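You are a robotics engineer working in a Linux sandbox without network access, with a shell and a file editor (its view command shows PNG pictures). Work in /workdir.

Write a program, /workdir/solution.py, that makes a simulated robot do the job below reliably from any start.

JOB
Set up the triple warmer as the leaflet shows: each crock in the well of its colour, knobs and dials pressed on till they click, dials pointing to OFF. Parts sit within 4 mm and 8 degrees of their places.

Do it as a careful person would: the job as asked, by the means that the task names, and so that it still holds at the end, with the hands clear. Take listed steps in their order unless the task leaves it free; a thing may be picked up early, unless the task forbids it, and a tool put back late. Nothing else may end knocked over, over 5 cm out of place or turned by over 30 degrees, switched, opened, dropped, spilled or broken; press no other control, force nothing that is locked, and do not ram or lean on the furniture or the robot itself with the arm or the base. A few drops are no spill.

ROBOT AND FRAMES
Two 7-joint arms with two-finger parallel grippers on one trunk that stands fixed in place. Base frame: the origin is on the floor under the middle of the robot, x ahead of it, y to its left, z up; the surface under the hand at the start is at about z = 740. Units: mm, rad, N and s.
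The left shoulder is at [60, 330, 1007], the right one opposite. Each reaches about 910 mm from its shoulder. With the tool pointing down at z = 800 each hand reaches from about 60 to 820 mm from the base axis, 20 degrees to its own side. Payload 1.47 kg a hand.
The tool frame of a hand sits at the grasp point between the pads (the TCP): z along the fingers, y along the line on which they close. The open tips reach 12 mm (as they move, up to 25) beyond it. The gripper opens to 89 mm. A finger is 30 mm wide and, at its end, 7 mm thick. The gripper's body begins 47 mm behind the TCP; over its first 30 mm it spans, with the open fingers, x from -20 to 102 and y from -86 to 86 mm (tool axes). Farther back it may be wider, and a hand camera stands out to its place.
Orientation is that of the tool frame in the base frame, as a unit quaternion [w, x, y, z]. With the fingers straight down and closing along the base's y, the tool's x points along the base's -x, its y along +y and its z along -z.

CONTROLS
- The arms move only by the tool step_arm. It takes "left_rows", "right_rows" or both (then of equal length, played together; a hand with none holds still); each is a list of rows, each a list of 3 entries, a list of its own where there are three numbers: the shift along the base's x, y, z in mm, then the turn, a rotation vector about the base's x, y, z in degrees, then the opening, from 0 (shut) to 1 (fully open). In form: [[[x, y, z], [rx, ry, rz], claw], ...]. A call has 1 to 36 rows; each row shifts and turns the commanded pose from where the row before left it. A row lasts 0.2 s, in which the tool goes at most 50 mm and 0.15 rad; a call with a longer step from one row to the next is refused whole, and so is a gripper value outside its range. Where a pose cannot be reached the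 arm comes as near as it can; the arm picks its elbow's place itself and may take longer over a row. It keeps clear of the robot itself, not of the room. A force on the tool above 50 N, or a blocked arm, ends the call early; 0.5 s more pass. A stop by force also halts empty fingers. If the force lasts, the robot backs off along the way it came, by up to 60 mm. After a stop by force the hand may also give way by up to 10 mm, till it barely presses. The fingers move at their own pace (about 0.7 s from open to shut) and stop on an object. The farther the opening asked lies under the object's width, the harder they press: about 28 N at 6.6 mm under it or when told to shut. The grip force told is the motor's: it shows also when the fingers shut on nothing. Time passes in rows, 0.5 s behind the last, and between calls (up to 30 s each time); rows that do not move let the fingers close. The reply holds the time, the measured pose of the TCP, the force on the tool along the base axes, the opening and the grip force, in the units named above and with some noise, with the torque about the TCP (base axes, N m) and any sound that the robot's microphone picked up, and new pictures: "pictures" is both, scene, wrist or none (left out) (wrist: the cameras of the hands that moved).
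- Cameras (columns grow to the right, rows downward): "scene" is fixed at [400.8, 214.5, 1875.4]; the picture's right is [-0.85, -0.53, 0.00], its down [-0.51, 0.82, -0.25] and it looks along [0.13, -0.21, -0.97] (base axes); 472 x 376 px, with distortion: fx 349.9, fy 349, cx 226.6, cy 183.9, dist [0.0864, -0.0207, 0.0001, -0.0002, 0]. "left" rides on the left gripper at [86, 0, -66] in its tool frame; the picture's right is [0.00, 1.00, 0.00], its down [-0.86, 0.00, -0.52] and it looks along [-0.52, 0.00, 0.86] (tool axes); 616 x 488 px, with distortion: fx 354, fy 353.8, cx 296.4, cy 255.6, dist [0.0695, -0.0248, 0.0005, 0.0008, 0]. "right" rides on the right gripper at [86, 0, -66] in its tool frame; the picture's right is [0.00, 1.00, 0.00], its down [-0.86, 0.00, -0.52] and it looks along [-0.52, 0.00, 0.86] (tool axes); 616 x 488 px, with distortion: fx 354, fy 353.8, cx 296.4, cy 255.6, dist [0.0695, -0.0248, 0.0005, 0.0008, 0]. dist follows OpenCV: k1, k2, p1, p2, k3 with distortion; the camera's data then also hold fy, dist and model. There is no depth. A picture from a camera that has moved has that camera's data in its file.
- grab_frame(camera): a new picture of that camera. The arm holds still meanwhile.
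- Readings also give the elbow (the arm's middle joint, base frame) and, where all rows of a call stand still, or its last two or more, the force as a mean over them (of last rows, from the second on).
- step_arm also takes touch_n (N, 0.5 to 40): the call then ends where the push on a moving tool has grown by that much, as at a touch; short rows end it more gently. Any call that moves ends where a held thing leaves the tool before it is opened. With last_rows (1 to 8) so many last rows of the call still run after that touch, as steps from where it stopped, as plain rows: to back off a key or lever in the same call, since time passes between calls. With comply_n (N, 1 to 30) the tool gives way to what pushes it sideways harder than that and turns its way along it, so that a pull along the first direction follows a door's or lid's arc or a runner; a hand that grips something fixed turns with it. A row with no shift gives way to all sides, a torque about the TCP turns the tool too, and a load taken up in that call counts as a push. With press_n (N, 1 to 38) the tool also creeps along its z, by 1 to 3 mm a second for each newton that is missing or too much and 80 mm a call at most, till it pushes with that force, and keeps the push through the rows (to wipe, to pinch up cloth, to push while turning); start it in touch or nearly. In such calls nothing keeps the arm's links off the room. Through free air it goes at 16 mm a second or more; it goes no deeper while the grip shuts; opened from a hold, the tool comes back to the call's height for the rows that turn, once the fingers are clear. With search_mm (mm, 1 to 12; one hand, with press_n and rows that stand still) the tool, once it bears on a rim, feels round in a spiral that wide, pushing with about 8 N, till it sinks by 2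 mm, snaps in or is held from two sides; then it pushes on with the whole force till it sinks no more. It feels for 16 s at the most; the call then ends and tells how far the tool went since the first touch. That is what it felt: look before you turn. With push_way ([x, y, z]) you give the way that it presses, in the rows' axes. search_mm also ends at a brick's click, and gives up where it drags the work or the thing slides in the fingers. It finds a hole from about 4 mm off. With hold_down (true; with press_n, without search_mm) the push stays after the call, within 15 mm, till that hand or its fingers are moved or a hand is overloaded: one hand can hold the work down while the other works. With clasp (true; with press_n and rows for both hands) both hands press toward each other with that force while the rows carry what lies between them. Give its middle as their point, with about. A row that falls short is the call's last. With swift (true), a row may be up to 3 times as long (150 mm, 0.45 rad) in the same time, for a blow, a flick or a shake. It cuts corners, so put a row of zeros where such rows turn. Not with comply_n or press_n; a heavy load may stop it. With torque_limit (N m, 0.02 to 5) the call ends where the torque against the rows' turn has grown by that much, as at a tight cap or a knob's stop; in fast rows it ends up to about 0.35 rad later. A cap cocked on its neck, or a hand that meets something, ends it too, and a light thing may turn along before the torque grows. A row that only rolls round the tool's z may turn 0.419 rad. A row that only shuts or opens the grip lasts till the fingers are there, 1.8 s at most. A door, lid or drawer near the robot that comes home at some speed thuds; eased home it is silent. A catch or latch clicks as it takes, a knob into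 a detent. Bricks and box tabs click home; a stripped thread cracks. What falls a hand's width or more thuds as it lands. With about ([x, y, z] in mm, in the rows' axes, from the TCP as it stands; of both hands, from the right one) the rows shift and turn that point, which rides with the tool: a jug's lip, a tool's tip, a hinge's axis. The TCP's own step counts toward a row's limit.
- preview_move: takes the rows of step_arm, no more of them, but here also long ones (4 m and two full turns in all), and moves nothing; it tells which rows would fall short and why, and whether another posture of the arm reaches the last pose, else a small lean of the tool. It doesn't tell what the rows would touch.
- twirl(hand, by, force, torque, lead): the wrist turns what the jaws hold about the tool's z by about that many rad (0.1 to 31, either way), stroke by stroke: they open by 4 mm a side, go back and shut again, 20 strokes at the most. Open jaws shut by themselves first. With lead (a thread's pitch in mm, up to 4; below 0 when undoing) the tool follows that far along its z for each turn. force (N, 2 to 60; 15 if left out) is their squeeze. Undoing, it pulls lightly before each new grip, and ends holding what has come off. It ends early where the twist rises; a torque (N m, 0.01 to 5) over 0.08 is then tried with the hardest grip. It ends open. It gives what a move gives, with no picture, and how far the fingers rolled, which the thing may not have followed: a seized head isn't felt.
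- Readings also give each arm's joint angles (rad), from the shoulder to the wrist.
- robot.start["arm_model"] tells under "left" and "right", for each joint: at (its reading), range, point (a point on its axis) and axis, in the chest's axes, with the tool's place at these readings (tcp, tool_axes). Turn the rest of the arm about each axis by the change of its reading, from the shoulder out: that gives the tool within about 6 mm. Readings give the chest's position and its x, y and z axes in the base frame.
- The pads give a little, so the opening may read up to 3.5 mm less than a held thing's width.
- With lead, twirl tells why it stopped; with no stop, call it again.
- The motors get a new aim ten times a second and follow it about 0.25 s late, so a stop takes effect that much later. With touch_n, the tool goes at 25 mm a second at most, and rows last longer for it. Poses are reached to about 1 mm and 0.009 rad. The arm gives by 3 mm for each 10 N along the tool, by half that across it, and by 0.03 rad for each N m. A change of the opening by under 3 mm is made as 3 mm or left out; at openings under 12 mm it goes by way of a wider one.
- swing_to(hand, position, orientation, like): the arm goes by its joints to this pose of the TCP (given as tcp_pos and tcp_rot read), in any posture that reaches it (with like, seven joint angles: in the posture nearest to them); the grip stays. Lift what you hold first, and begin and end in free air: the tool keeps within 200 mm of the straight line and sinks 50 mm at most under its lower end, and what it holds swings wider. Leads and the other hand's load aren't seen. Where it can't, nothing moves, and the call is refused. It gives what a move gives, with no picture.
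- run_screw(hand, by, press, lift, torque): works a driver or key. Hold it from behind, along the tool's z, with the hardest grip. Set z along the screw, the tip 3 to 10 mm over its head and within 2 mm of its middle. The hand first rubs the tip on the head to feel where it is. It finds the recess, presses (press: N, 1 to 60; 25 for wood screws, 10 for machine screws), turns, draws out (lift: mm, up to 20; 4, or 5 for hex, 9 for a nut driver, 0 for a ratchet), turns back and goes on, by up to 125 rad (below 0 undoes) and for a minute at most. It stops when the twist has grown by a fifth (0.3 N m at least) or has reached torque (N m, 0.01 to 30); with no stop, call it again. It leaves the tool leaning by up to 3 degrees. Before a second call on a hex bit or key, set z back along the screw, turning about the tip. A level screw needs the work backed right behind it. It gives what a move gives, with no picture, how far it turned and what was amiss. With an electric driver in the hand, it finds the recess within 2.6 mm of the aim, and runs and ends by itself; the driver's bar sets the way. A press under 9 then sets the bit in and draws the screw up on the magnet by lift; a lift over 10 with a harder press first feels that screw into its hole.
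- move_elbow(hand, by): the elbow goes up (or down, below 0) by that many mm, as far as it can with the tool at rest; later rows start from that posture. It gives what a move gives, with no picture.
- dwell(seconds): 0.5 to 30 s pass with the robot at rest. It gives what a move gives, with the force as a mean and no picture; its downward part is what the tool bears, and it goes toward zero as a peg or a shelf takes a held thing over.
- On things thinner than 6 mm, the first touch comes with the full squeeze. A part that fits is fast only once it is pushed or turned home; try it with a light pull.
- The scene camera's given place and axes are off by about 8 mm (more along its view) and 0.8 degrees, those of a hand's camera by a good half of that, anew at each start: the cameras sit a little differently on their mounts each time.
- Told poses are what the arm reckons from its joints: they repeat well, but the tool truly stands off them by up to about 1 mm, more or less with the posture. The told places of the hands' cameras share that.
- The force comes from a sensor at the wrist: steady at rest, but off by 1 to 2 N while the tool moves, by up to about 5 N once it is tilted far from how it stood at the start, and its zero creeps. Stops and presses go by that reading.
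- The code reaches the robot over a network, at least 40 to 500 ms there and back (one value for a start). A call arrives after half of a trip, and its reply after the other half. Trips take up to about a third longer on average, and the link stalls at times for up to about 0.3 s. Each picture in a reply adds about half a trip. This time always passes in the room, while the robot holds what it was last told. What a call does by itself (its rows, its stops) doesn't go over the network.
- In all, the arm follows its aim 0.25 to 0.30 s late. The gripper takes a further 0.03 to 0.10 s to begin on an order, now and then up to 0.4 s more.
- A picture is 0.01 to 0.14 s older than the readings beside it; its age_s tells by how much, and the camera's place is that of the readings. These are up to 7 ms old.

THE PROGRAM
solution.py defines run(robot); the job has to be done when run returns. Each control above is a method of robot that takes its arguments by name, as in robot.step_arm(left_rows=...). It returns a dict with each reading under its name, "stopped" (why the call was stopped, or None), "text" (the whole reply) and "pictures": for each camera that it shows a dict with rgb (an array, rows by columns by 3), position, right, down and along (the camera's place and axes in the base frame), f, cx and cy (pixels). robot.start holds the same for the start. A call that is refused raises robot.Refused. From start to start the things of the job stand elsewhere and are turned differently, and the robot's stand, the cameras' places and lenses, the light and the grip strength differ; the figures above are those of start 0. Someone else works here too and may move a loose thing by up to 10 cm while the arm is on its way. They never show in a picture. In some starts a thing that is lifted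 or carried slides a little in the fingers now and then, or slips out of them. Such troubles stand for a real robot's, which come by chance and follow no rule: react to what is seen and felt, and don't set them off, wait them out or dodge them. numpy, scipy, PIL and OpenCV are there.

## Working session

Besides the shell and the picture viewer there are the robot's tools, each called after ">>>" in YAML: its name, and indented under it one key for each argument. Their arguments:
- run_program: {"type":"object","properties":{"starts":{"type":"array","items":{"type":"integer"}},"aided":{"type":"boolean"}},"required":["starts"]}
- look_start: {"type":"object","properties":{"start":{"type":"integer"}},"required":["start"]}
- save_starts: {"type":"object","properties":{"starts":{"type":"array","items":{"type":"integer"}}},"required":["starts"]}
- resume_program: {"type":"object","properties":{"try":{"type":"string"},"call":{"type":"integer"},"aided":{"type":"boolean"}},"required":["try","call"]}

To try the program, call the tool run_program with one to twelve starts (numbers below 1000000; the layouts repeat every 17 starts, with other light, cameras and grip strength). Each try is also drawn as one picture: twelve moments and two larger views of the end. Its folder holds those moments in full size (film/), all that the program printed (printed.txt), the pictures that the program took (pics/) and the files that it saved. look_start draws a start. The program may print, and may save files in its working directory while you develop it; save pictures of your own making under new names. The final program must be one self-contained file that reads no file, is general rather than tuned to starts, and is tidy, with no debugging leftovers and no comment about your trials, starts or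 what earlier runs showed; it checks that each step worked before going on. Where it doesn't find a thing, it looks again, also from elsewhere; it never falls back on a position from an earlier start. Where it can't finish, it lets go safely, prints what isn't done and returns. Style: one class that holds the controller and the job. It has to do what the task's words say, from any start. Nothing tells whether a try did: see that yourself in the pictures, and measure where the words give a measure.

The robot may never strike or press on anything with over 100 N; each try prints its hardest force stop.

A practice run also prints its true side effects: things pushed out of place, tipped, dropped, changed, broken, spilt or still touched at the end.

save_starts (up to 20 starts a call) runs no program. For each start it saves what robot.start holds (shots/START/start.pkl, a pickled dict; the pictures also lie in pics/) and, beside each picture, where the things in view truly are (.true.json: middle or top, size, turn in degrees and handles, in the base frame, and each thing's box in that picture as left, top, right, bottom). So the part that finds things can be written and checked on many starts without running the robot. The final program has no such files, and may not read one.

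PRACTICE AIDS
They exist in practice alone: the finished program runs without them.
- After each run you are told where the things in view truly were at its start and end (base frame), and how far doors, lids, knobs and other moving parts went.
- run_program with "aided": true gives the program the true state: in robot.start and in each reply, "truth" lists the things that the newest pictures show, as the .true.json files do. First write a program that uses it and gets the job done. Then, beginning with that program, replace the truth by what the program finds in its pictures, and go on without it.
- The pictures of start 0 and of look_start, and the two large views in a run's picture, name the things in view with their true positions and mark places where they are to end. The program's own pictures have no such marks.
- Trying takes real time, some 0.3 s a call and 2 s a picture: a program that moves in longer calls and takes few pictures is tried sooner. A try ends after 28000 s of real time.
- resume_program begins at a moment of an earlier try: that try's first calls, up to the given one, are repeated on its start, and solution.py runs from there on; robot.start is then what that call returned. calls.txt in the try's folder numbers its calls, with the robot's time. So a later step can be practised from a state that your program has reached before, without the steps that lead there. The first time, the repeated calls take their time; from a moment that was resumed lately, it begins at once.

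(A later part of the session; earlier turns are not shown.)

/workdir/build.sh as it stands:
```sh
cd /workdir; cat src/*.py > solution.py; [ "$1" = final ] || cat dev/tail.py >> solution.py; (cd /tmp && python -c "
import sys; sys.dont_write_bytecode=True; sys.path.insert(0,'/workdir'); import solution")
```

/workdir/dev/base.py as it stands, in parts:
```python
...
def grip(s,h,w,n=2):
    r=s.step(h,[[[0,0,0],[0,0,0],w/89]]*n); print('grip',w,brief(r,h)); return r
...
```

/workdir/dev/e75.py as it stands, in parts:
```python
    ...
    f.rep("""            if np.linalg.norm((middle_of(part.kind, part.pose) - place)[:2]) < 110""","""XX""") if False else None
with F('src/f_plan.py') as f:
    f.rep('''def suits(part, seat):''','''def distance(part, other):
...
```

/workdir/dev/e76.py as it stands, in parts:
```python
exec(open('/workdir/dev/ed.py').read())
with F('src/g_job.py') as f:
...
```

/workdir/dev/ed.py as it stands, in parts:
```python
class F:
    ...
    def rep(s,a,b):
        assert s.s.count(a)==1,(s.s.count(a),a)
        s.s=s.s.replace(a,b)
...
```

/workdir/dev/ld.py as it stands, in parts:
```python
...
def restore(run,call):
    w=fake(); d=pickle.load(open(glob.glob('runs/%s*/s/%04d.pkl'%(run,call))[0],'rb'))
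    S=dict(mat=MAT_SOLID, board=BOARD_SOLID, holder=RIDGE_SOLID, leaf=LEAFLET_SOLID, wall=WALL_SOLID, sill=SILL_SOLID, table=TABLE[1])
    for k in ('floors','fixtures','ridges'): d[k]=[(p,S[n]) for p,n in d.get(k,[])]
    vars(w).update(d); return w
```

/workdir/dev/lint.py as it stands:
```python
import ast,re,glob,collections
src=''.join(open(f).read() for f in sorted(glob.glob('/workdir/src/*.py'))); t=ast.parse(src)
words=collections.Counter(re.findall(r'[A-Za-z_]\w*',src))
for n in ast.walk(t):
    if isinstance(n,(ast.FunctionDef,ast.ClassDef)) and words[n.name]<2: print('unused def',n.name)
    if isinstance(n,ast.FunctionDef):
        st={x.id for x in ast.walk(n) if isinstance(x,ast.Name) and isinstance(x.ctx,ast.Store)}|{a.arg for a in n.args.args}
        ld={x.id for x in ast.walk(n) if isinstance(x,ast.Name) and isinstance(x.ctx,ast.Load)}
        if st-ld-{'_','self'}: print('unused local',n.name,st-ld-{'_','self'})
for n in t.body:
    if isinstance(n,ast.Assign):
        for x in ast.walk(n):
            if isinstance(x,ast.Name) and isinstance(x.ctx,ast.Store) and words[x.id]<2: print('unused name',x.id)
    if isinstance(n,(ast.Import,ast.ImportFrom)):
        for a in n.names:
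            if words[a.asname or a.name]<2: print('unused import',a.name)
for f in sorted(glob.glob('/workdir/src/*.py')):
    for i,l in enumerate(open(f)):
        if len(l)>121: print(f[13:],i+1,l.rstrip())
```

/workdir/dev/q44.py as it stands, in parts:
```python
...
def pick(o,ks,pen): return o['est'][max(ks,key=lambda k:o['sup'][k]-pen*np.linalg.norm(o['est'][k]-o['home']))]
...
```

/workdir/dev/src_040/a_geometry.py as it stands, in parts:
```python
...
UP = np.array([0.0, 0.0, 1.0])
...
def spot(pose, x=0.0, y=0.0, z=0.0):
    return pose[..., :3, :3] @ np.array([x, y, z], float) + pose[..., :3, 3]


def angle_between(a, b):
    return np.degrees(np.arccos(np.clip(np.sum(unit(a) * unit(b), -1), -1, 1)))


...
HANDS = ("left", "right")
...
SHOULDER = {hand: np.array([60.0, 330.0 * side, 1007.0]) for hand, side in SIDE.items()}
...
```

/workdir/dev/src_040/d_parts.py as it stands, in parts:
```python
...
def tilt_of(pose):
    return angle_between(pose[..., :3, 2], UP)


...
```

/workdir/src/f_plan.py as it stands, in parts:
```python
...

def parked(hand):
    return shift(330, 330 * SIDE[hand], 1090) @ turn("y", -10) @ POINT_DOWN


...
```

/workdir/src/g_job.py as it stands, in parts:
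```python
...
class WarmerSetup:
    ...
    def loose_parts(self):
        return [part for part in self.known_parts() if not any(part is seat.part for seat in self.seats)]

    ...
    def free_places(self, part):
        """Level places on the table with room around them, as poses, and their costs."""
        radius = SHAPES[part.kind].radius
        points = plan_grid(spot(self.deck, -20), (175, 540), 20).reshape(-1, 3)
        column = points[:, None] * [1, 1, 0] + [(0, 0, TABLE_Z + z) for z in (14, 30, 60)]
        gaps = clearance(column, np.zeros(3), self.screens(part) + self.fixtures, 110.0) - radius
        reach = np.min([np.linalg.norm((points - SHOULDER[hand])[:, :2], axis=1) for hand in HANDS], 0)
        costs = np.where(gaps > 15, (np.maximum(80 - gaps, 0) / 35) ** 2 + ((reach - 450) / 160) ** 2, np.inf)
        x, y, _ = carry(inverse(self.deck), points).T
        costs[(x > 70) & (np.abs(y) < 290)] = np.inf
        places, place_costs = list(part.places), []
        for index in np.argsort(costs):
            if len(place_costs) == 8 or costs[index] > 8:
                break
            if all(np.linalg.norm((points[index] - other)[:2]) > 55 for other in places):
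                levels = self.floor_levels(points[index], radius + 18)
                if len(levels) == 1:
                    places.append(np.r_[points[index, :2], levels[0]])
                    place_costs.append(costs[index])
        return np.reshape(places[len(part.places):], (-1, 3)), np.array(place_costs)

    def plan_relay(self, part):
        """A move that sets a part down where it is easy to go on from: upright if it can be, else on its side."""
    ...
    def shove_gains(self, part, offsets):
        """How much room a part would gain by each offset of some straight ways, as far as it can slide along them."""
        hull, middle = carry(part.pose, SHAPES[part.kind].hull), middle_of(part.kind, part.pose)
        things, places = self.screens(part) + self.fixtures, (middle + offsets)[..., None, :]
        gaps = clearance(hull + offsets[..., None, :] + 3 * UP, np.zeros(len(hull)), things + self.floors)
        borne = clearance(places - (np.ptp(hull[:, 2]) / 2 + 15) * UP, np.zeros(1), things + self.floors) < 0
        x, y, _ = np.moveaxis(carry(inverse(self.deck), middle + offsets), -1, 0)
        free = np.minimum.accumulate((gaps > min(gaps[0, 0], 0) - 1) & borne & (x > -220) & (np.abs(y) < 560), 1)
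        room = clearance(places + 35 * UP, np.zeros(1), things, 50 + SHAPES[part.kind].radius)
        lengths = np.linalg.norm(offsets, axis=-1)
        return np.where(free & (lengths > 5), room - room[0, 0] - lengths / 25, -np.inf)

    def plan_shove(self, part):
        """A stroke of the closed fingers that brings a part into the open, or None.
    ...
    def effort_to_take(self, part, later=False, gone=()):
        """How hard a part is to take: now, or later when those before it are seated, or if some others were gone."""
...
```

```bash
cd /workdir && sed -n 680,1030p src/g_job.py
```

```text
    def pick_up(self, part, move):
        hand, kind = move.hand, part.kind
        grasp = inverse(part.pose) @ move.pick
        self.travel(hand, lifted(move.pick, move.lift, move.way))
        self.set_opening(hand, move.grip.width + move.spare)
        self.confirm(part, self.look(hand))
        self.glide(hand, lifted(part.pose @ grasp, move.lift - 10, move.way))
        self.glide(hand, part.pose @ grasp, 25, touch_n=5)
        if np.linalg.norm(spot(self.tool(hand)) - spot(part.pose @ grasp)) > 3:
            self.back_off(hand, move.way)
            raise Setback(f"the fingers met something on the way to the {kind}")
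        self.set_opening(hand, 0)
        if abs(self.opening(hand) - move.grip.width + 1) > 4 or self.opening(hand) < 2:
            self.set_opening(hand, move.grip.width + move.spare)
            self.back_off(hand, move.way)
            raise Setback(f"the fingers didn't close on the {kind} as they should")
        self.load = Record(part=part, move=move, width=self.opening(hand), site=move.spin @ move.grip.site,
                           pose=inverse(self.tool(hand)) @ part.pose, origin=part.pose)
        self.load.pose[1, 3] -= spot(self.load.pose @ self.load.site)[1]
        if self.glide(hand, shift(z=move.lift) @ self.tool(hand), 60):
            raise Setback(f"the {kind} didn't come free")

    def confirm(self, part, view):
        """Checks in a last picture that a part hasn't moved, and takes over its exact place."""
        screens = self.screens(part)
        pose = fit_part(part.kind, part.pose, [view], screens, (3, 3, 0.3, 0.3, 0.3, 1.5), rounds=((8, 5, 3), (2, 2)))
        outline = SHAPES[part.kind].outline
        if len(seen_outline(outline, part.pose, view, screens)[0]) < 15:
            return
        if np.linalg.norm(spot(pose) - spot(part.pose)) > 4 or support(outline, pose, [view], screens) < 0.25:
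            raise Setback(f"the {part.kind} has moved")
        part.pose = pose

    def back_off(self, hand, way=None):
        """Draws the hand up; where the arm is blocked in that, it is drawn inward as well."""
        goal = lifted(self.tool(hand), 55, way)
        if self.glide(hand, goal, 60):
            self.glide(hand, shift(*25 * unit((SHOULDER[hand] - spot(goal)) * [1, 1, 0])) @ goal, 25, touch_n=8)

    def drag(self, hand, offset):
        """Moves the fingertips sideways with a light press, as long as they don't slide off what they press on."""
        level, pieces = self.tool(hand)[2, 3], 1 + int(np.linalg.norm(offset) / 10)
        for piece in [0 * offset] + [offset / pieces] * pieces:
            if self.tool(hand)[2, 3] > level - 9:
                self.step(hand, piece, rows=3, press_n=5, push_way=[0, 0, -1])

    def let_go(self, hand):
        load, self.load = self.load, None
        load.part.pose = self.tool(hand) @ load.pose
        self.set_opening(hand, load.width + load.move.spare)
        self.back_off(hand)

    def see_load(self, view):
        """Brings the held part's pose in the hand up to date; where it doesn't match, the part may have slid."""
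        load, kind = self.load, self.load.part.kind
        screens, expected = self.screens(load.part), view.tool @ load.pose
        pivot = shift(*spot(expected @ load.site)) @ turn("z", heading(view.tool[:3, 1]) - 90)
        overhang = np.sign(spot(inverse(pivot) @ expected)[1]) * (kind == "crock")
        slack = {"crock": (2, 1, 2, 3, 4, 3), "rest": (1.2, 0.4, 1, 0.6, 1.2, 0.6)}.get(kind, (2, 0.4, 2, 0.6, 4, 0.6))
        outline, doubt = SHAPES[kind].outline, 0.14 if kind == "rest" else 0.04

        def fitted(aside, drop, lean, sag):
            start = pivot @ twist((aside, 0, -drop, -sag * overhang, lean, 0)) @ inverse(pivot) @ expected
            pose = fit_part(kind, start, [view], screens, slack, pivot)
            return support(outline, pose, [view], screens) - doubt * bool(aside or drop or lean), pose

        options = [fitted(0, 0, 0, 0)]
        if 0 < support(outline, expected, [view], screens) < 0.42 and options[0][0] < (0.62 if overhang else 0.5):
            slides = itertools.product((0, 4, -4), (0, 4, 8), (0, 10, -10), (0, 4, 8) if overhang else (0,))
            options += [fitted(*slide) for slide in slides]
        score, pose = max(options, key=lambda option: option[0])
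        if score > 0.25:
            steep = angle_between(pose[:3, 2], spot(view.eye) - spot(pose)) < 55
            marked = with_pointer(pose, [view], screens) if kind == "dial" and steep else None
            load.pose = inverse(view.tool) @ (pose if marked is None else marked)
        load.part.pose = view.tool @ load.pose

    def see_seat(self, hand, seat):
        """Takes a picture and brings the load, the warmer and what carries the seat up to date."""
        view = self.look(hand)
        if self.load:
            self.see_load(view)
        self.track_deck(hand)
        self.see_carrier(seat, [view])
        return view

    def see_carrier(self, seat, views):
        """Follows the crock or lid that carries a seat; it has some play in its own seat."""
        if seat.carrier:
            base = seat.carrier.part
            starts = [base.pose, *(self.seat_pose(seat.carrier) @ NUDGES)][:8 if base.kind == "lid" else 1]
            base.pose = best_fit(base.kind, starts, views, self.screens(base), (2, 2, 0.5, 0.2, 0.2, 0.01))[0]

    def seated_tool(self, hand, seat):
        """The tool pose that puts the held part into its seat with the least turning."""
        pose = self.seat_pose(seat)
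        spin = heading((inverse(pose) @ self.tool(hand) @ self.load.pose)[:3, 0])
        spin = {"dial": 0, "rest": 180 * round(spin / 180)}.get(seat.kind, spin)
        return pose @ turn("z", spin) @ inverse(self.load.pose)

    def lower(self, hand, goal, seat):
        """Lowers the held part until it touches, a dial feeling round for its shaft; tells whether it got in."""
        deep_enough = goal[2, 3] + np.clip(0.4 * seat.entry, 3.5, 8)
        self.glide(hand, shift(z=-5) @ goal, 12, touch_n=4)
        if seat.kind == "dial" and self.tool(hand)[2, 3] > deep_enough:
            self.step(hand, rows=3, press_n=6, search_mm=4, push_way=[0, 0, -1])
        return self.tool(hand)[2, 3] < deep_enough

    def insert(self, hand, seat, move):
        """Lowers the held part into its seat; where it lands on the rim, it is tried a little to each side."""
        self.travel(hand, shift(z=move.lift) @ move.put)
        for radius in (0, 1.2, 2.4):
            for height in (seat.entry + 9, seat.entry + 4):
                self.see_seat(hand, seat)
                self.glide(hand, shift(z=height) @ self.seated_tool(hand, seat), 25, touch_n=5)
            for aside in [np.eye(4)] + [shift(*spot(turn("z", a), radius)) for a in TAP_HEADINGS if radius]:
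                goal = aside @ self.seated_tool(hand, seat)
                self.glide(hand, shift(z=seat.entry + 2) @ goal, 25, touch_n=5)
                if self.lower(hand, goal, seat):
                    self.let_go(hand)
                    return
                self.glide(hand, shift(z=seat.entry + 4) @ goal, 60)
            self.glide(hand, shift(z=seat.entry + 25) @ goal, 60)
        raise Setback(f"the {seat.name} doesn't go in")

    def set_down(self, planned):
        """Sets the held part down where this tool pose was meant to bring it."""
        move, part = self.load.move, self.load.part
        hand, goal = move.hand, planned @ inverse(move.pick) @ self.load.origin
        self.travel(hand, shift(z=move.lift) @ planned)
        self.see_load(self.look(hand))
        spin = heading((inverse(goal) @ planned @ self.load.pose)[:3, 0])
        put = goal @ turn("z", spin) @ inverse(self.load.pose)
        joints = posture(hand, shift(z=np.array([0, move.lift])) @ put)[0]
        if clearance(*arm_balls(hand, joints), self.fixtures).min() < 8:
            put = shift(*spot(goal) - spot(planned @ self.load.pose)) @ planned
        part.places.append(spot(goal))
        if not self.glide(hand, shift(z=12) @ put, 25, touch_n=5):
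            self.glide(hand, shift(z=-3 if tilt_of(goal) < 45 else 0) @ put, 10, touch_n=3)
        if self.tool(hand)[2, 3] - put[2, 3] > 6:
            self.glide(hand, shift(z=move.lift) @ put, 60)
            raise Setback(f"something lies where the {part.kind} was to go")
        self.let_go(hand)

    def put_back(self):
        """Frees the hand of its part: where the part came from, or else on whatever lies below."""
        hand = self.load.move.hand
        with contextlib.suppress(Setback):
            self.set_down(self.load.move.pick)
        with contextlib.suppress(Setback):
            if self.load:
                self.glide(hand, shift(z=TABLE_Z - self.tool(hand)[2, 3]) @ self.tool(hand), 25, touch_n=6)
                self.let_go(hand)

    def sits_in(self, seat, views):
        """Fits a part's pose near its seat; tells whether it sits there, and a dial whether it points to OFF."""
        part, wanted = seat.part, self.seat_pose(seat)
        screens = self.screens(part)
        spin = turn("z", heading((inverse(wanted) @ part.pose)[:3, 0]))
        plays = {"rest": turn("y", (0, 3, -3)), "lid": NUDGES}.get(part.kind, NUDGES[:1])
        pose, score = best_fit(part.kind, wanted @ plays @ spin, views, screens, (1, 1, 0.5, 0.7, 0.7, 0.5))
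        miss = inverse(wanted) @ pose
        if score < 0.35 or np.linalg.norm(spot(miss)) > 3.8 or tilt_of(miss) > 6:
            return False
        if part.kind == "dial":
            pose = with_pointer(pose, views, screens)
            if pose is None or abs(heading((inverse(wanted) @ pose)[:3, 0])) > (7 if seat.clicked else 4):
                return False
        part.pose = pose if part.kind == "rest" else wanted @ shift(*spot(miss)[:2]) @ turn("z", heading(miss[:3, 0]))
        return True

    def check_seated(self, seat):
        hand = seat.hand
        if hand in self.away and self.sits_in(seat, [self.see_seat(hand, seat)]):
            return True
        views = self.close_views(seat.part, 3, hand)
        self.track_deck(hand)
        self.see_carrier(seat, views)
        return self.sits_in(seat, views)

    def press_home(self, seat):
        """Presses on a part's top with the edge of the closed fingertips until it snaps."""
        part = seat.part
        touches = shift(z=SHAPES[part.kind].height) @ pressing_tools([8, -8, 16, -16, 24, 32, 40])
        tools, balls = part.pose @ touches, padded_gripper(0)
        costs = {side: efforts(side, tools, 50, balls, self.floors, self.obstacles(side, part))
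                 + 0.3 * (side != seat.hand) for side in HANDS}
        hand = seat.hand = min(HANDS, key=lambda side: costs[side].min())
        touch = touches[costs[hand].argmin()]
        self.travel(hand, shift(z=50) @ part.pose @ touch)
        self.set_opening(hand, 0)
        self.see_seat(hand, seat)
        self.glide(hand, shift(z=8) @ part.pose @ touch, 25, touch_n=5)
        self.glide(hand, shift(z=-4) @ part.pose @ touch, 10, touch_n=3)
        for force in (12, 20, 28, 34, 38):
            if not self.snapped:
                self.step(hand, rows=5, press_n=force, push_way=[0, 0, -1], comply_n=2)
        for _ in range(3):
            if not self.snapped and self.force(hand)[2] < 43:
                self.step(hand, (0, 0, -1), rows=3)
        seat.clicked, seat.presses = self.snapped, seat.presses + 1
        self.back_off(hand)

    # ----- The job ---------------------------------------------------------------------------

    def parts_for(self, seat):
        return [part for part in self.loose_parts() if suits(part, seat) and part.tries < MOST_TRIES]

    def relay(self, part):
        """Moves a part to a free place; tells whether there was a way."""
        move = self.plan_relay(part)
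        if move:
            self.pick_up(part, move)
            self.set_down(move.put)
        return bool(move)

    def shove(self, part):
        """Pushes or drags a part out of a tight place; tells whether there was a way."""
        stroke = self.plan_shove(part)
        if stroke:
            hand = stroke.hand
            self.travel(hand, shift(z=50) @ stroke.start)
            self.set_opening(hand, 0)
            self.confirm(part, self.look(hand))
            touched = self.glide(hand, shift(z=-7 * stroke.drag) @ stroke.start, 25, touch_n=3)
            if stroke.drag:
                self.drag(hand, spot(stroke.end) - spot(stroke.start))
            elif not touched:
                self.glide(hand, stroke.end, 25, touch_n=6)
            part.pose = shift(*(stroke.offset + spot(self.tool(hand)) - spot(stroke.end))[:2]) @ part.pose
            self.back_off(hand)
        return bool(stroke)

    def effort_to_take(self, part, later=False, gone=()):
        """How hard a part is to take: now, or later when those before it are seated, or if some others were gone."""
        earlier = itertools.takewhile(lambda seat: later and seat.kind != part.kind, self.seats)
        self.reserved = [(self.seat_pose(seat), SHAPES[seat.kind].solid) for seat in earlier if not seat.carrier]
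        parts, self.parts = self.parts, [other for other in self.parts if not any(other is one for one in gone)]
        move = self.plan_move(part, part.pose[None], 0, keep_spin=True)
        self.parts, self.reserved = parts, []
        return move.cost if move else np.inf

    def make_room(self, part):
        """Moves a loose neighbour aside that hinders taking a part; tells whether there was one."""
        others = sorted(self.loose_parts(), key=lambda other: distance_between(part, other))
        near = [other for other in others if other is not part and distance_between(part, other) < 180]
        if self.effort_to_take(part, gone=near) < self.effort_to_take(part) - 0.5:
            for other in sorted(near, key=lambda other: self.effort_to_take(part, gone=[other]))[:2]:
                self.measure(other)
                if self.relay(other):
                    return True
        return False

    def fetch_out(self, part):
        """Moves a part into the open if the warmer's parts would shut it in."""
        near = WARMER_BLOCK(spot(inverse(self.deck), *middle_of(part.kind, part.pose))) < 75
        if part.lost_at is None and near and self.effort_to_take(part, later=True) > 1.5:
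            self.measure(part)
            if self.effort_to_take(part, later=True) >= max(self.effort_to_take(part) + 0.8, 2):
                self.relay(part)
        return True

    def fetch(self, seat):
        """Puts a part into a seat, or else brings it or its neighbour to a better place."""
        place = spot(self.seat_pose(seat))
        part = min(self.parts_for(seat), key=lambda part: (part.tries // 4, not self.on_warmer(part),
                                                           np.linalg.norm(spot(part.pose) - place)))
        part.tries += 1
        self.measure(part)
        move = self.plan_seating(part, seat)
        if move:
            self.pick_up(part, move)
            self.snapped = False
            self.insert(move.hand, seat, move)
            seat.part, seat.hand, seat.clicked, seat.presses = part, move.hand, self.snapped, 0
        elif not (self.relay(part) or self.make_room(part) or self.shove(part)):
            raise Setback(f"there is no way to take the {part.kind}")

    def advance(self, seat):
        """Takes one step toward filling a seat; returns True once nothing more is to be done for it."""
        stray = next((part for part in self.loose_parts()
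                      if self.on_warmer(part) and not suits(part, seat) and part.tries < MOST_TRIES), None)
        if stray:
            stray.tries += 1
            self.measure(stray)
            if not self.relay(stray):
                self.shove(stray)
        elif seat.part is None:
            if not self.parts_for(seat):
                return True
            self.fetch(seat)
        elif not self.check_seated(seat):
            if not seat.clicked:
                seat.part = None
            raise Setback(f"the {seat.name} doesn't sit right")
        elif seat.clicked or seat.kind not in PRESSED_ON:
            seat.done, self.setbacks = True, 0
        elif seat.presses < 3:
            self.press_home(seat)
        else:
            seat.part = None
            raise Setback(f"the {seat.name} doesn't click")
        return seat.done

    def attempt(self, step, *arguments):
        """Runs a step, once all that was lost is found, and returns its result.

        After a setback it frees the hand and returns False.
        """
        try:
            if self.deck_lost:
                self.find_deck_again()
            while self.lost_parts():
                self.find_again(max(self.lost_parts(), key=lambda part: SHAPES[part.kind].radius))
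            return step(*arguments)
        except (Setback, self.robot.Refused) as setback:
            print("Setback:", setback)
            self.setbacks += 1
            if self.load:
                self.put_back()
            return False

    def install(self, kind):
        """Fills the seats of one kind; a part that was given up gets a second chance once the others are in."""
        for second in (False, True):
            for part in self.parts:
                if second and part.kind == kind:
                    part.tries = MOST_TRIES // 2
            for seat in self.seats:
                if seat.kind == kind and not seat.done and (not seat.carrier or seat.carrier.done):
                    any(self.attempt(self.advance, seat) for _ in range(24))

    def run(self):
        if any(self.attempt(self.survey) for _ in range(3)):
            for part in self.parts:
                any(self.attempt(self.fetch_out, part) for _ in range(3))
            for kind in SEATING:
                self.install(kind)
        for hand in 3 * HANDS:
            if hand in self.away:
                self.attempt(self.park, hand)
        undone = [seat.name for seat in self.seats if not seat.done]
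        print("Not done: " + ", ".join(undone) if undone else "The warmer is set up.")


def run(robot):
    WarmerSetup(robot).run()
```

```bash
cd /workdir && cat dev/sim.py && cat dev/ld.py && ls dev runs | head -150
```

```text
# kinematic job simulator with a moved part: python dev/sim.py seed n
exec(open('dev/ld.py').read())
import os
rng=np.random.default_rng(int(sys.argv[1]))
def first_state(run):
    return restore(run, sorted(int(f[-8:-4]) for f in glob.glob('runs/%s/s/0*.pkl'%run))[1])
def fd(p): return '%s(%d %d t%d)'%(p.kind,*spot(p.pose)[:2],tilt_of(p.pose))
class Sim(WarmerSetup):
    def measure(self,part): pass
    def pick_up(self,part,move): self.held=part,move
    def insert(self,hand,seat,move):
        self.held[0].pose=self.seat_goals(seat)[0]; self.snapped=True
        if move.cost>4: self.txt+=' %s:c%.1f'%(seat.name,move.cost)
    def check_seated(self,seat): return True
    def set_down(self,put):
        part,m=self.held; was=fd(part); kind=part.kind
        part.pose=put@inverse(m.pick)@part.pose; part.places.append(spot(part.pose)); t0=tilt_of(part.pose)
        if kind!='rest':
            t1=0 if t0<30 else RESTING_TILTS[kind][-2] if kind in('knob','cup','dial') else t0
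            part.pose=shift(*middle_of(kind,part.pose)[:2],self.floor_levels(spot(part.pose),1).max())@stance(kind,t1,heading(part.pose[:3,2]) if t1 else 0)
        self.txt+=' [%s>%s c%.1f]'%(was,fd(part)[len(kind):],m.cost)
    def shove(self,part):
        s=self.plan_shove(part)
        if s: part.pose=shift(*s.offset)@part.pose; self.txt+=' {%s %s %d %d}'%(part.kind,'drag' if s.drag else 'push',*s.offset[:2])
        return bool(s)
    def plan_seating(self,part,seat):
        if not any(part is p for p in self.focus): return Record(hand='left',cost=0)
        return WarmerSetup.plan_seating(self,part,seat)
    def attempt(self,step,*a):
        try: return step(*a)
        except Setback as e: self.txt+=' !'+str(e); a[0].done='no'; return True
runs=[r.split('/')[1] for r in sorted(glob.glob('runs/04[06]_start*'))][-17:]
def job(w,tag):
    t=time.time()
    for kind in SEATING: w.install(kind)
    bad=[s.name for s in w.seats if s.done is not True]
    if bad or w.txt.count('[')+w.txt.count('{')>2 or '{' in w.txt or os.environ.get('V'): print('FAIL' if bad else 'ok',tag,w.txt,bad,'%.0fs'%(time.time()-t),flush=True)
    return not bad
if len(sys.argv)>3:
    w=restore(sys.argv[3],int(sys.argv[4])); w.__class__=Sim; w.txt=''; w.focus=w.parts; job(w,''); sys.exit()
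res=[]
for k in range(int(sys.argv[2])):
    run=runs[rng.integers(len(runs))]; w=first_state(run); w.__class__=Sim; w.txt=''
    for _ in range(3000):
        part=w.parts[rng.integers(len(w.parts))]
        if part.kind=='rest' or (part.kind not in('crock','lid') and rng.random()<.6): continue
        d=spot(turn('z',rng.uniform(0,360)),rng.uniform(40,100)); c=middle_of(part.kind,part.pose)+d
        lv_=w.floor_levels(c,SHAPES[part.kind].radius*.9)
        if len(lv_)>1 or lv_[0]>800 or spot(inverse(w.deck),*c)[0]<-240: continue
        t0=tilt_of(part.pose); t0=0 if t0<45 else t0
        pose=shift(c[0],c[1],lv_[0])@stance(part.kind,t0,heading(part.pose[:3,2])); h=carry(pose,SHAPES[part.kind].hull)
        if clearance(h,np.zeros(len(h)),w.screens(part)+w.fixtures)>8: break
    part.pose=pose; w.focus=[p for p in w.parts if distance_between(p,part)<170 and p.kind!='rest']
    tag=run[4:]+' moved '+fd(part)
    for p in w.focus: w.fetch_out(p)
    res.append(job(w,tag))
    if k%10==9: print(sum(res),'of',len(res),flush=True)
import sys,pickle,glob,time
for f in sorted(glob.glob('/workdir/src/*.py')): exec(compile(open(f).read(),f,'exec'))
np.set_printoptions(suppress=True,linewidth=200,precision=2)
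def load(f,tags=None,cal=True):
    d=pickle.load(open(f if f.endswith('.pkl') else '/workdir/runs/%s/survey.pkl'%f,'rb')); vs=[]
    for l in d['log']:
        if tags and l['tag'] not in tags: continue
        v=make_view(l['pic'],l['hand'],l['tool'],l['opening'],d['mount'][l['hand']] if cal else None); v.tag=l['tag']; v.truth=l.get('truth'); v.raw=l['pic']['rgb']; vs.append(v)
    return d,vs
def sheet(ims,cols,out='dev/a.jpg'):
    h=max(i.shape[0] for i in ims); w=max(i.shape[1] for i in ims)
    ims=[cv2.copyMakeBorder(np.ascontiguousarray(i),0,h-i.shape[0],0,w-i.shape[1],0) for i in ims]
    while len(ims)%cols: ims.append(ims[0]*0)
    cv2.imwrite('/workdir/'+out,np.vstack([np.hstack(ims[i:i+cols]) for i in range(0,len(ims),cols)])[:,:,::-1],[1,92])
def truth_pose(t):
    k=t['name'].split()[-1]; S=SHAPES[k]
    return shift(*t['centre'])@turn('z',t['yaw']+90*(k=='rest'))@shift(z=-S.height/2)
def crop(v,pose,S,n=260,curves=None,screens=(),gamma=.7,size=None):
    m=spot(pose,z=S.height/2); c=project(v,m); h=(size or np.hypot(S.height/2,S.radius)*1.15)*354/np.linalg.norm(v.eye[:3,3]-m)+4
    M=np.array([[-2*h/n,0,c[0]+h],[0,-2*h/n,c[1]+h]]); raw=getattr(v,'raw',None)
    im=np.uint8(255*(cv2.warpAffine(raw if raw is not None else np.uint8(v.rgb),M,(n,n),flags=cv2.INTER_CUBIC|cv2.WARP_INVERSE_MAP)/255.)**gamma)
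    p=project(v,carry(pose,seen_outline(S.outline,pose,v,screens)[0])); p=(c+h-p)*n/2/h
    for x,y in p: cv2.circle(im,(int(x*16),int(y*16)),12,(0,255,0),-1,cv2.LINE_AA,4)
    return im
def lv(run,n):
    d=pickle.load(open(glob.glob('/workdir/runs/%s*/v/%03d.pkl'%(run,n))[0],'rb')); p=dict(d['pic']); p['rgb']=cv2.imdecode(p['rgb'],1)
    v=make_view(p,d['hand'],d['tool'],d['opening'],d['mount']); v.raw=p['rgb']; v.d=d; v.n=n; return v
def lab(im,t):
    im=np.ascontiguousarray(im).copy(); cv2.putText(im,str(t),(4,16),0,.55,(255,255,0),2); return im
def fake(n=1):
    s=pickle.load(open('/workdir/shots/%d/start.pkl'%n,'rb')); return WarmerSetup(Record(start=s,Refused=RuntimeError))
def state(v):
    w=fake(); d=v.d; w.deck=d['deck']; w.parts=[Record(kind=k,pose=p,lost_at=l,colour=None,places=[],tries=0) for k,p,l in d['parts']]
    fl=d['floors']; w.floors=[TABLE]+[(p,BOARD_SOLID if abs(spot(inverse(w.deck)@p)[1])<150 else MAT_SOLID) for p in fl[1:]]
    if len(d['fixtures'])==3: w.fixtures=list(zip(d['fixtures'],(WALL_SOLID,SILL_SOLID,LEAFLET_SOLID)))
    w.board=next((p for p,s in w.floors if s is BOARD_SOLID),None); w.ridges=[(w.board @ shift(x, y), RIDGE_SOLID) for x in (-6.5, 6.5) for y in HOLDERS if w.board is not None]
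    w.lens[v.hand]=v; w.mount[v.hand]=d['mount']
    return w
def over(v,w=None):
    im=v.raw.copy(); w=w or state(v)
    for q in w.parts:
        if q.lost_at is None:
            for x,y in project(v,carry(q.pose,seen_outline(SHAPES[q.kind].outline,q.pose,v,w.screens(q))[0])): cv2.circle(im,(int(x*16),int(y*16)),10,(0,255,0),-1,cv2.LINE_AA,4)
    return lab(im,v.n)
def truth_of(v,kind,near):
    ts=[t for t in v.d['truth'] if t['name'].split()[-1]==kind]
    return min(ts,key=lambda t:np.linalg.norm(np.array(t['centre'])-near),default=None)
def with_load(v):
    w=state(v); k,p,s=v.d['load']; part=min([q for q in w.parts if q.kind==k],key=lambda q:0 if v.d.get('held') is None else q is not w.parts[v.d['held']])
    if v.d.get('held') is None: part=Record(kind=k,pose=v.tool@p,lost_at=None); w.parts=[q for q in w.parts if q.kind!=k or np.linalg.norm(spot(q.pose)-spot(part.pose))>45]+[part]
    w.load=Record(part=part,pose=p.copy(),site=s,hand=v.hand,taken=p.copy()); return w
def metas(run):
    for f in sorted(glob.glob('/workdir/runs/%s*/v/*.pkl'%run)):
        d=pickle.load(open(f,'rb')); yield f.split('/')[-3],int(f[-7:-4]),d
def restore(run,call):
    w=fake(); d=pickle.load(open(glob.glob('runs/%s*/s/%04d.pkl'%(run,call))[0],'rb'))
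    S=dict(mat=MAT_SOLID, board=BOARD_SOLID, holder=RIDGE_SOLID, leaf=LEAFLET_SOLID, wall=WALL_SOLID, sill=SILL_SOLID, table=TABLE[1])
    for k in ('floors','fixtures','ridges'): d[k]=[(p,S[n]) for p,n in d.get(k,[])]
    vars(w).update(d); return w
dev:
a.jpg
a.png
an.py
b.jpg
base.py
c.jpg
cal_003_start1.npy
cal_004_start3.npy
drop.py
drop.sh
e1.py
e2.py
e3.py
e4.py
e5.py
e70.py
e71.py
e72.py
e73.py
e74.py
e75.py
e76.py
ed.py
g1.py
g2.py
g3.py
geo.py
kin.py
ld.py
lg.sh
lint.py
ns.py
o1.txt
o2.txt
opt.py
ps.py
pw.py
q1.py
q10.py
q11.py
q12.py
q13.py
q14.py
q15.py
q16.py
q17.py
q18.py
q19.py
q2.py
q20.py
q21.py
q22.py
q23.py
q24.py
q25.py
q26.py
q27.py
q28.py
q29.py
q3.py
q30.py
q31.py
q32.py
q33.py
q34.py
q35.py
q36.py
q37.py
q38.py
q39.py
q4.py
q40.py
q41.py
q42.py
q43.py
q44.py
q45.py
q46.py
q47.py
q48.py
q49.py
q5.py
q50.py
q51.py
q52.py
q53.py
q6.py
q60.py
q61.py
q62.py
q63.py
q64.py
q65.py
q7.py
q8.py
q9.py
res.sh
s0.jpg
s1.jpg
sheet.py
sheet_left0.jpg
sheet_left1.jpg
sheet_right0.jpg
sheet_right1.jpg
sheet_scene0.jpg
sheet_scene1.jpg
show.py
sim.py
sim1.txt
sim2.txt
src_031
src_040
survey.py
sv.py
t1.py
t2.py
t3.py
t4.py
t5.py
t6.py
t7.py
t8.py
tail.py
truths.txt
w_003_start1.npy
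w_004_start3.npy
x_dials.py
x_k.py
x_w.py

runs:
002_start1
003_start1
004_start3
005_start1
006_start1
007_start1
008_start0
009_start1
009_start2
009_start3
009_start4
021_start34
021_start36
021_start37
021_start39
021_start40
021_start44
021_start45
```

```bash
cd /workdir && cat > /tmp/e.py <<'EOF'
exec(open('/workdir/dev/ed.py').read())
with F('src/f_plan.py') as f:
    f.rep('''def parked(hand):''','''def reach_to(places):
    """The level distance of each place from the nearer shoulder."""
    return np.min([np.linalg.norm((places - SHOULDER[hand])[..., :2], axis=-1) for hand in HANDS], 0)


def parked(hand):''')
with F('src/g_job.py') as f:
    f.rep('''        reach = np.min([np.linalg.norm((points - SHOULDER[hand])[:, :2], axis=1) for hand in HANDS], 0)
        costs = np.where(gaps > 15, (np.maximum(80 - gaps, 0) / 35) ** 2 + ((reach - 450) / 160) ** 2, np.inf)
''','''        costs = (np.maximum(80 - gaps, 0) / 35) ** 2 + ((reach_to(points) - 450) / 160) ** 2
''')
    f.rep('''        costs[(x > 70) & (np.abs(y) < 290)] = np.inf''','''        costs[(gaps < 15) | (x > 70) & (np.abs(y) < 290)] = np.inf''')
    f.rep('''        lengths = np.linalg.norm(offsets, axis=-1)
''','''        room -= 0.3 * np.maximum(reach_to(middle + offsets) - 680, 0)
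        lengths = np.linalg.norm(offsets, axis=-1)
''')
EOF
python /tmp/e.py && cat > dev/q66.py <<'EOF'
exec(open('dev/ld.py').read())
w=restore('046_start150',497)
for p in w.loose_parts(): print(p.kind, spot(p.pose), tilt_of(p.pose), reach_to(spot(p.pose)))
p=max([p for p in w.loose_parts() if p.kind=='knob'],key=lambda p:spot(p.pose)[0])
t=time.time(); s=w.plan_shove(p); print(s and (s.drag,s.offset,s.hand), time.time()-t)
for i in range(6):
    t=time.time(); m=w.plan_relay(p); print(m and (round(m.cost,2), m.grip.width, m.grip.lean, round(float(angle_between(m.pick[:3,2],-UP))), spot(m.put)), time.time()-t)
print(w.effort_to_take(p))
EOF
OMP_NUM_THREADS=1 timeout 500 python dev/q66.py
```

```text
cup [412.87   9.32 739.6 ] 0.15832801297074625 476.8177040055846
knob [ 858.04 -253.33  749.31] 73.2483263540104 801.7148312105994
(False, array([ -53.32, -129.45,    0.  ]), 'right') 0.4646139144897461
None 9.371856212615967
None 9.057093143463135
None 9.154295206069946
None 9.769216060638428
None 9.36605715751648
None 9.698705911636353
inf
```

```bash
cd /workdir && V=1 OMP_NUM_THREADS=1 timeout 500 python dev/sim.py 0 0 046_start150 497; sh build.sh && python dev/lint.py
```

```text
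ok   {knob push -53 -129} [knob(804 -382 t73)>(506 -250 t82) c6.6] [knob(506 -250 t82)>(519 -319 t0) c2.4] [] 26s
unused local deck_outline {'eye'}
unused def __init__
```

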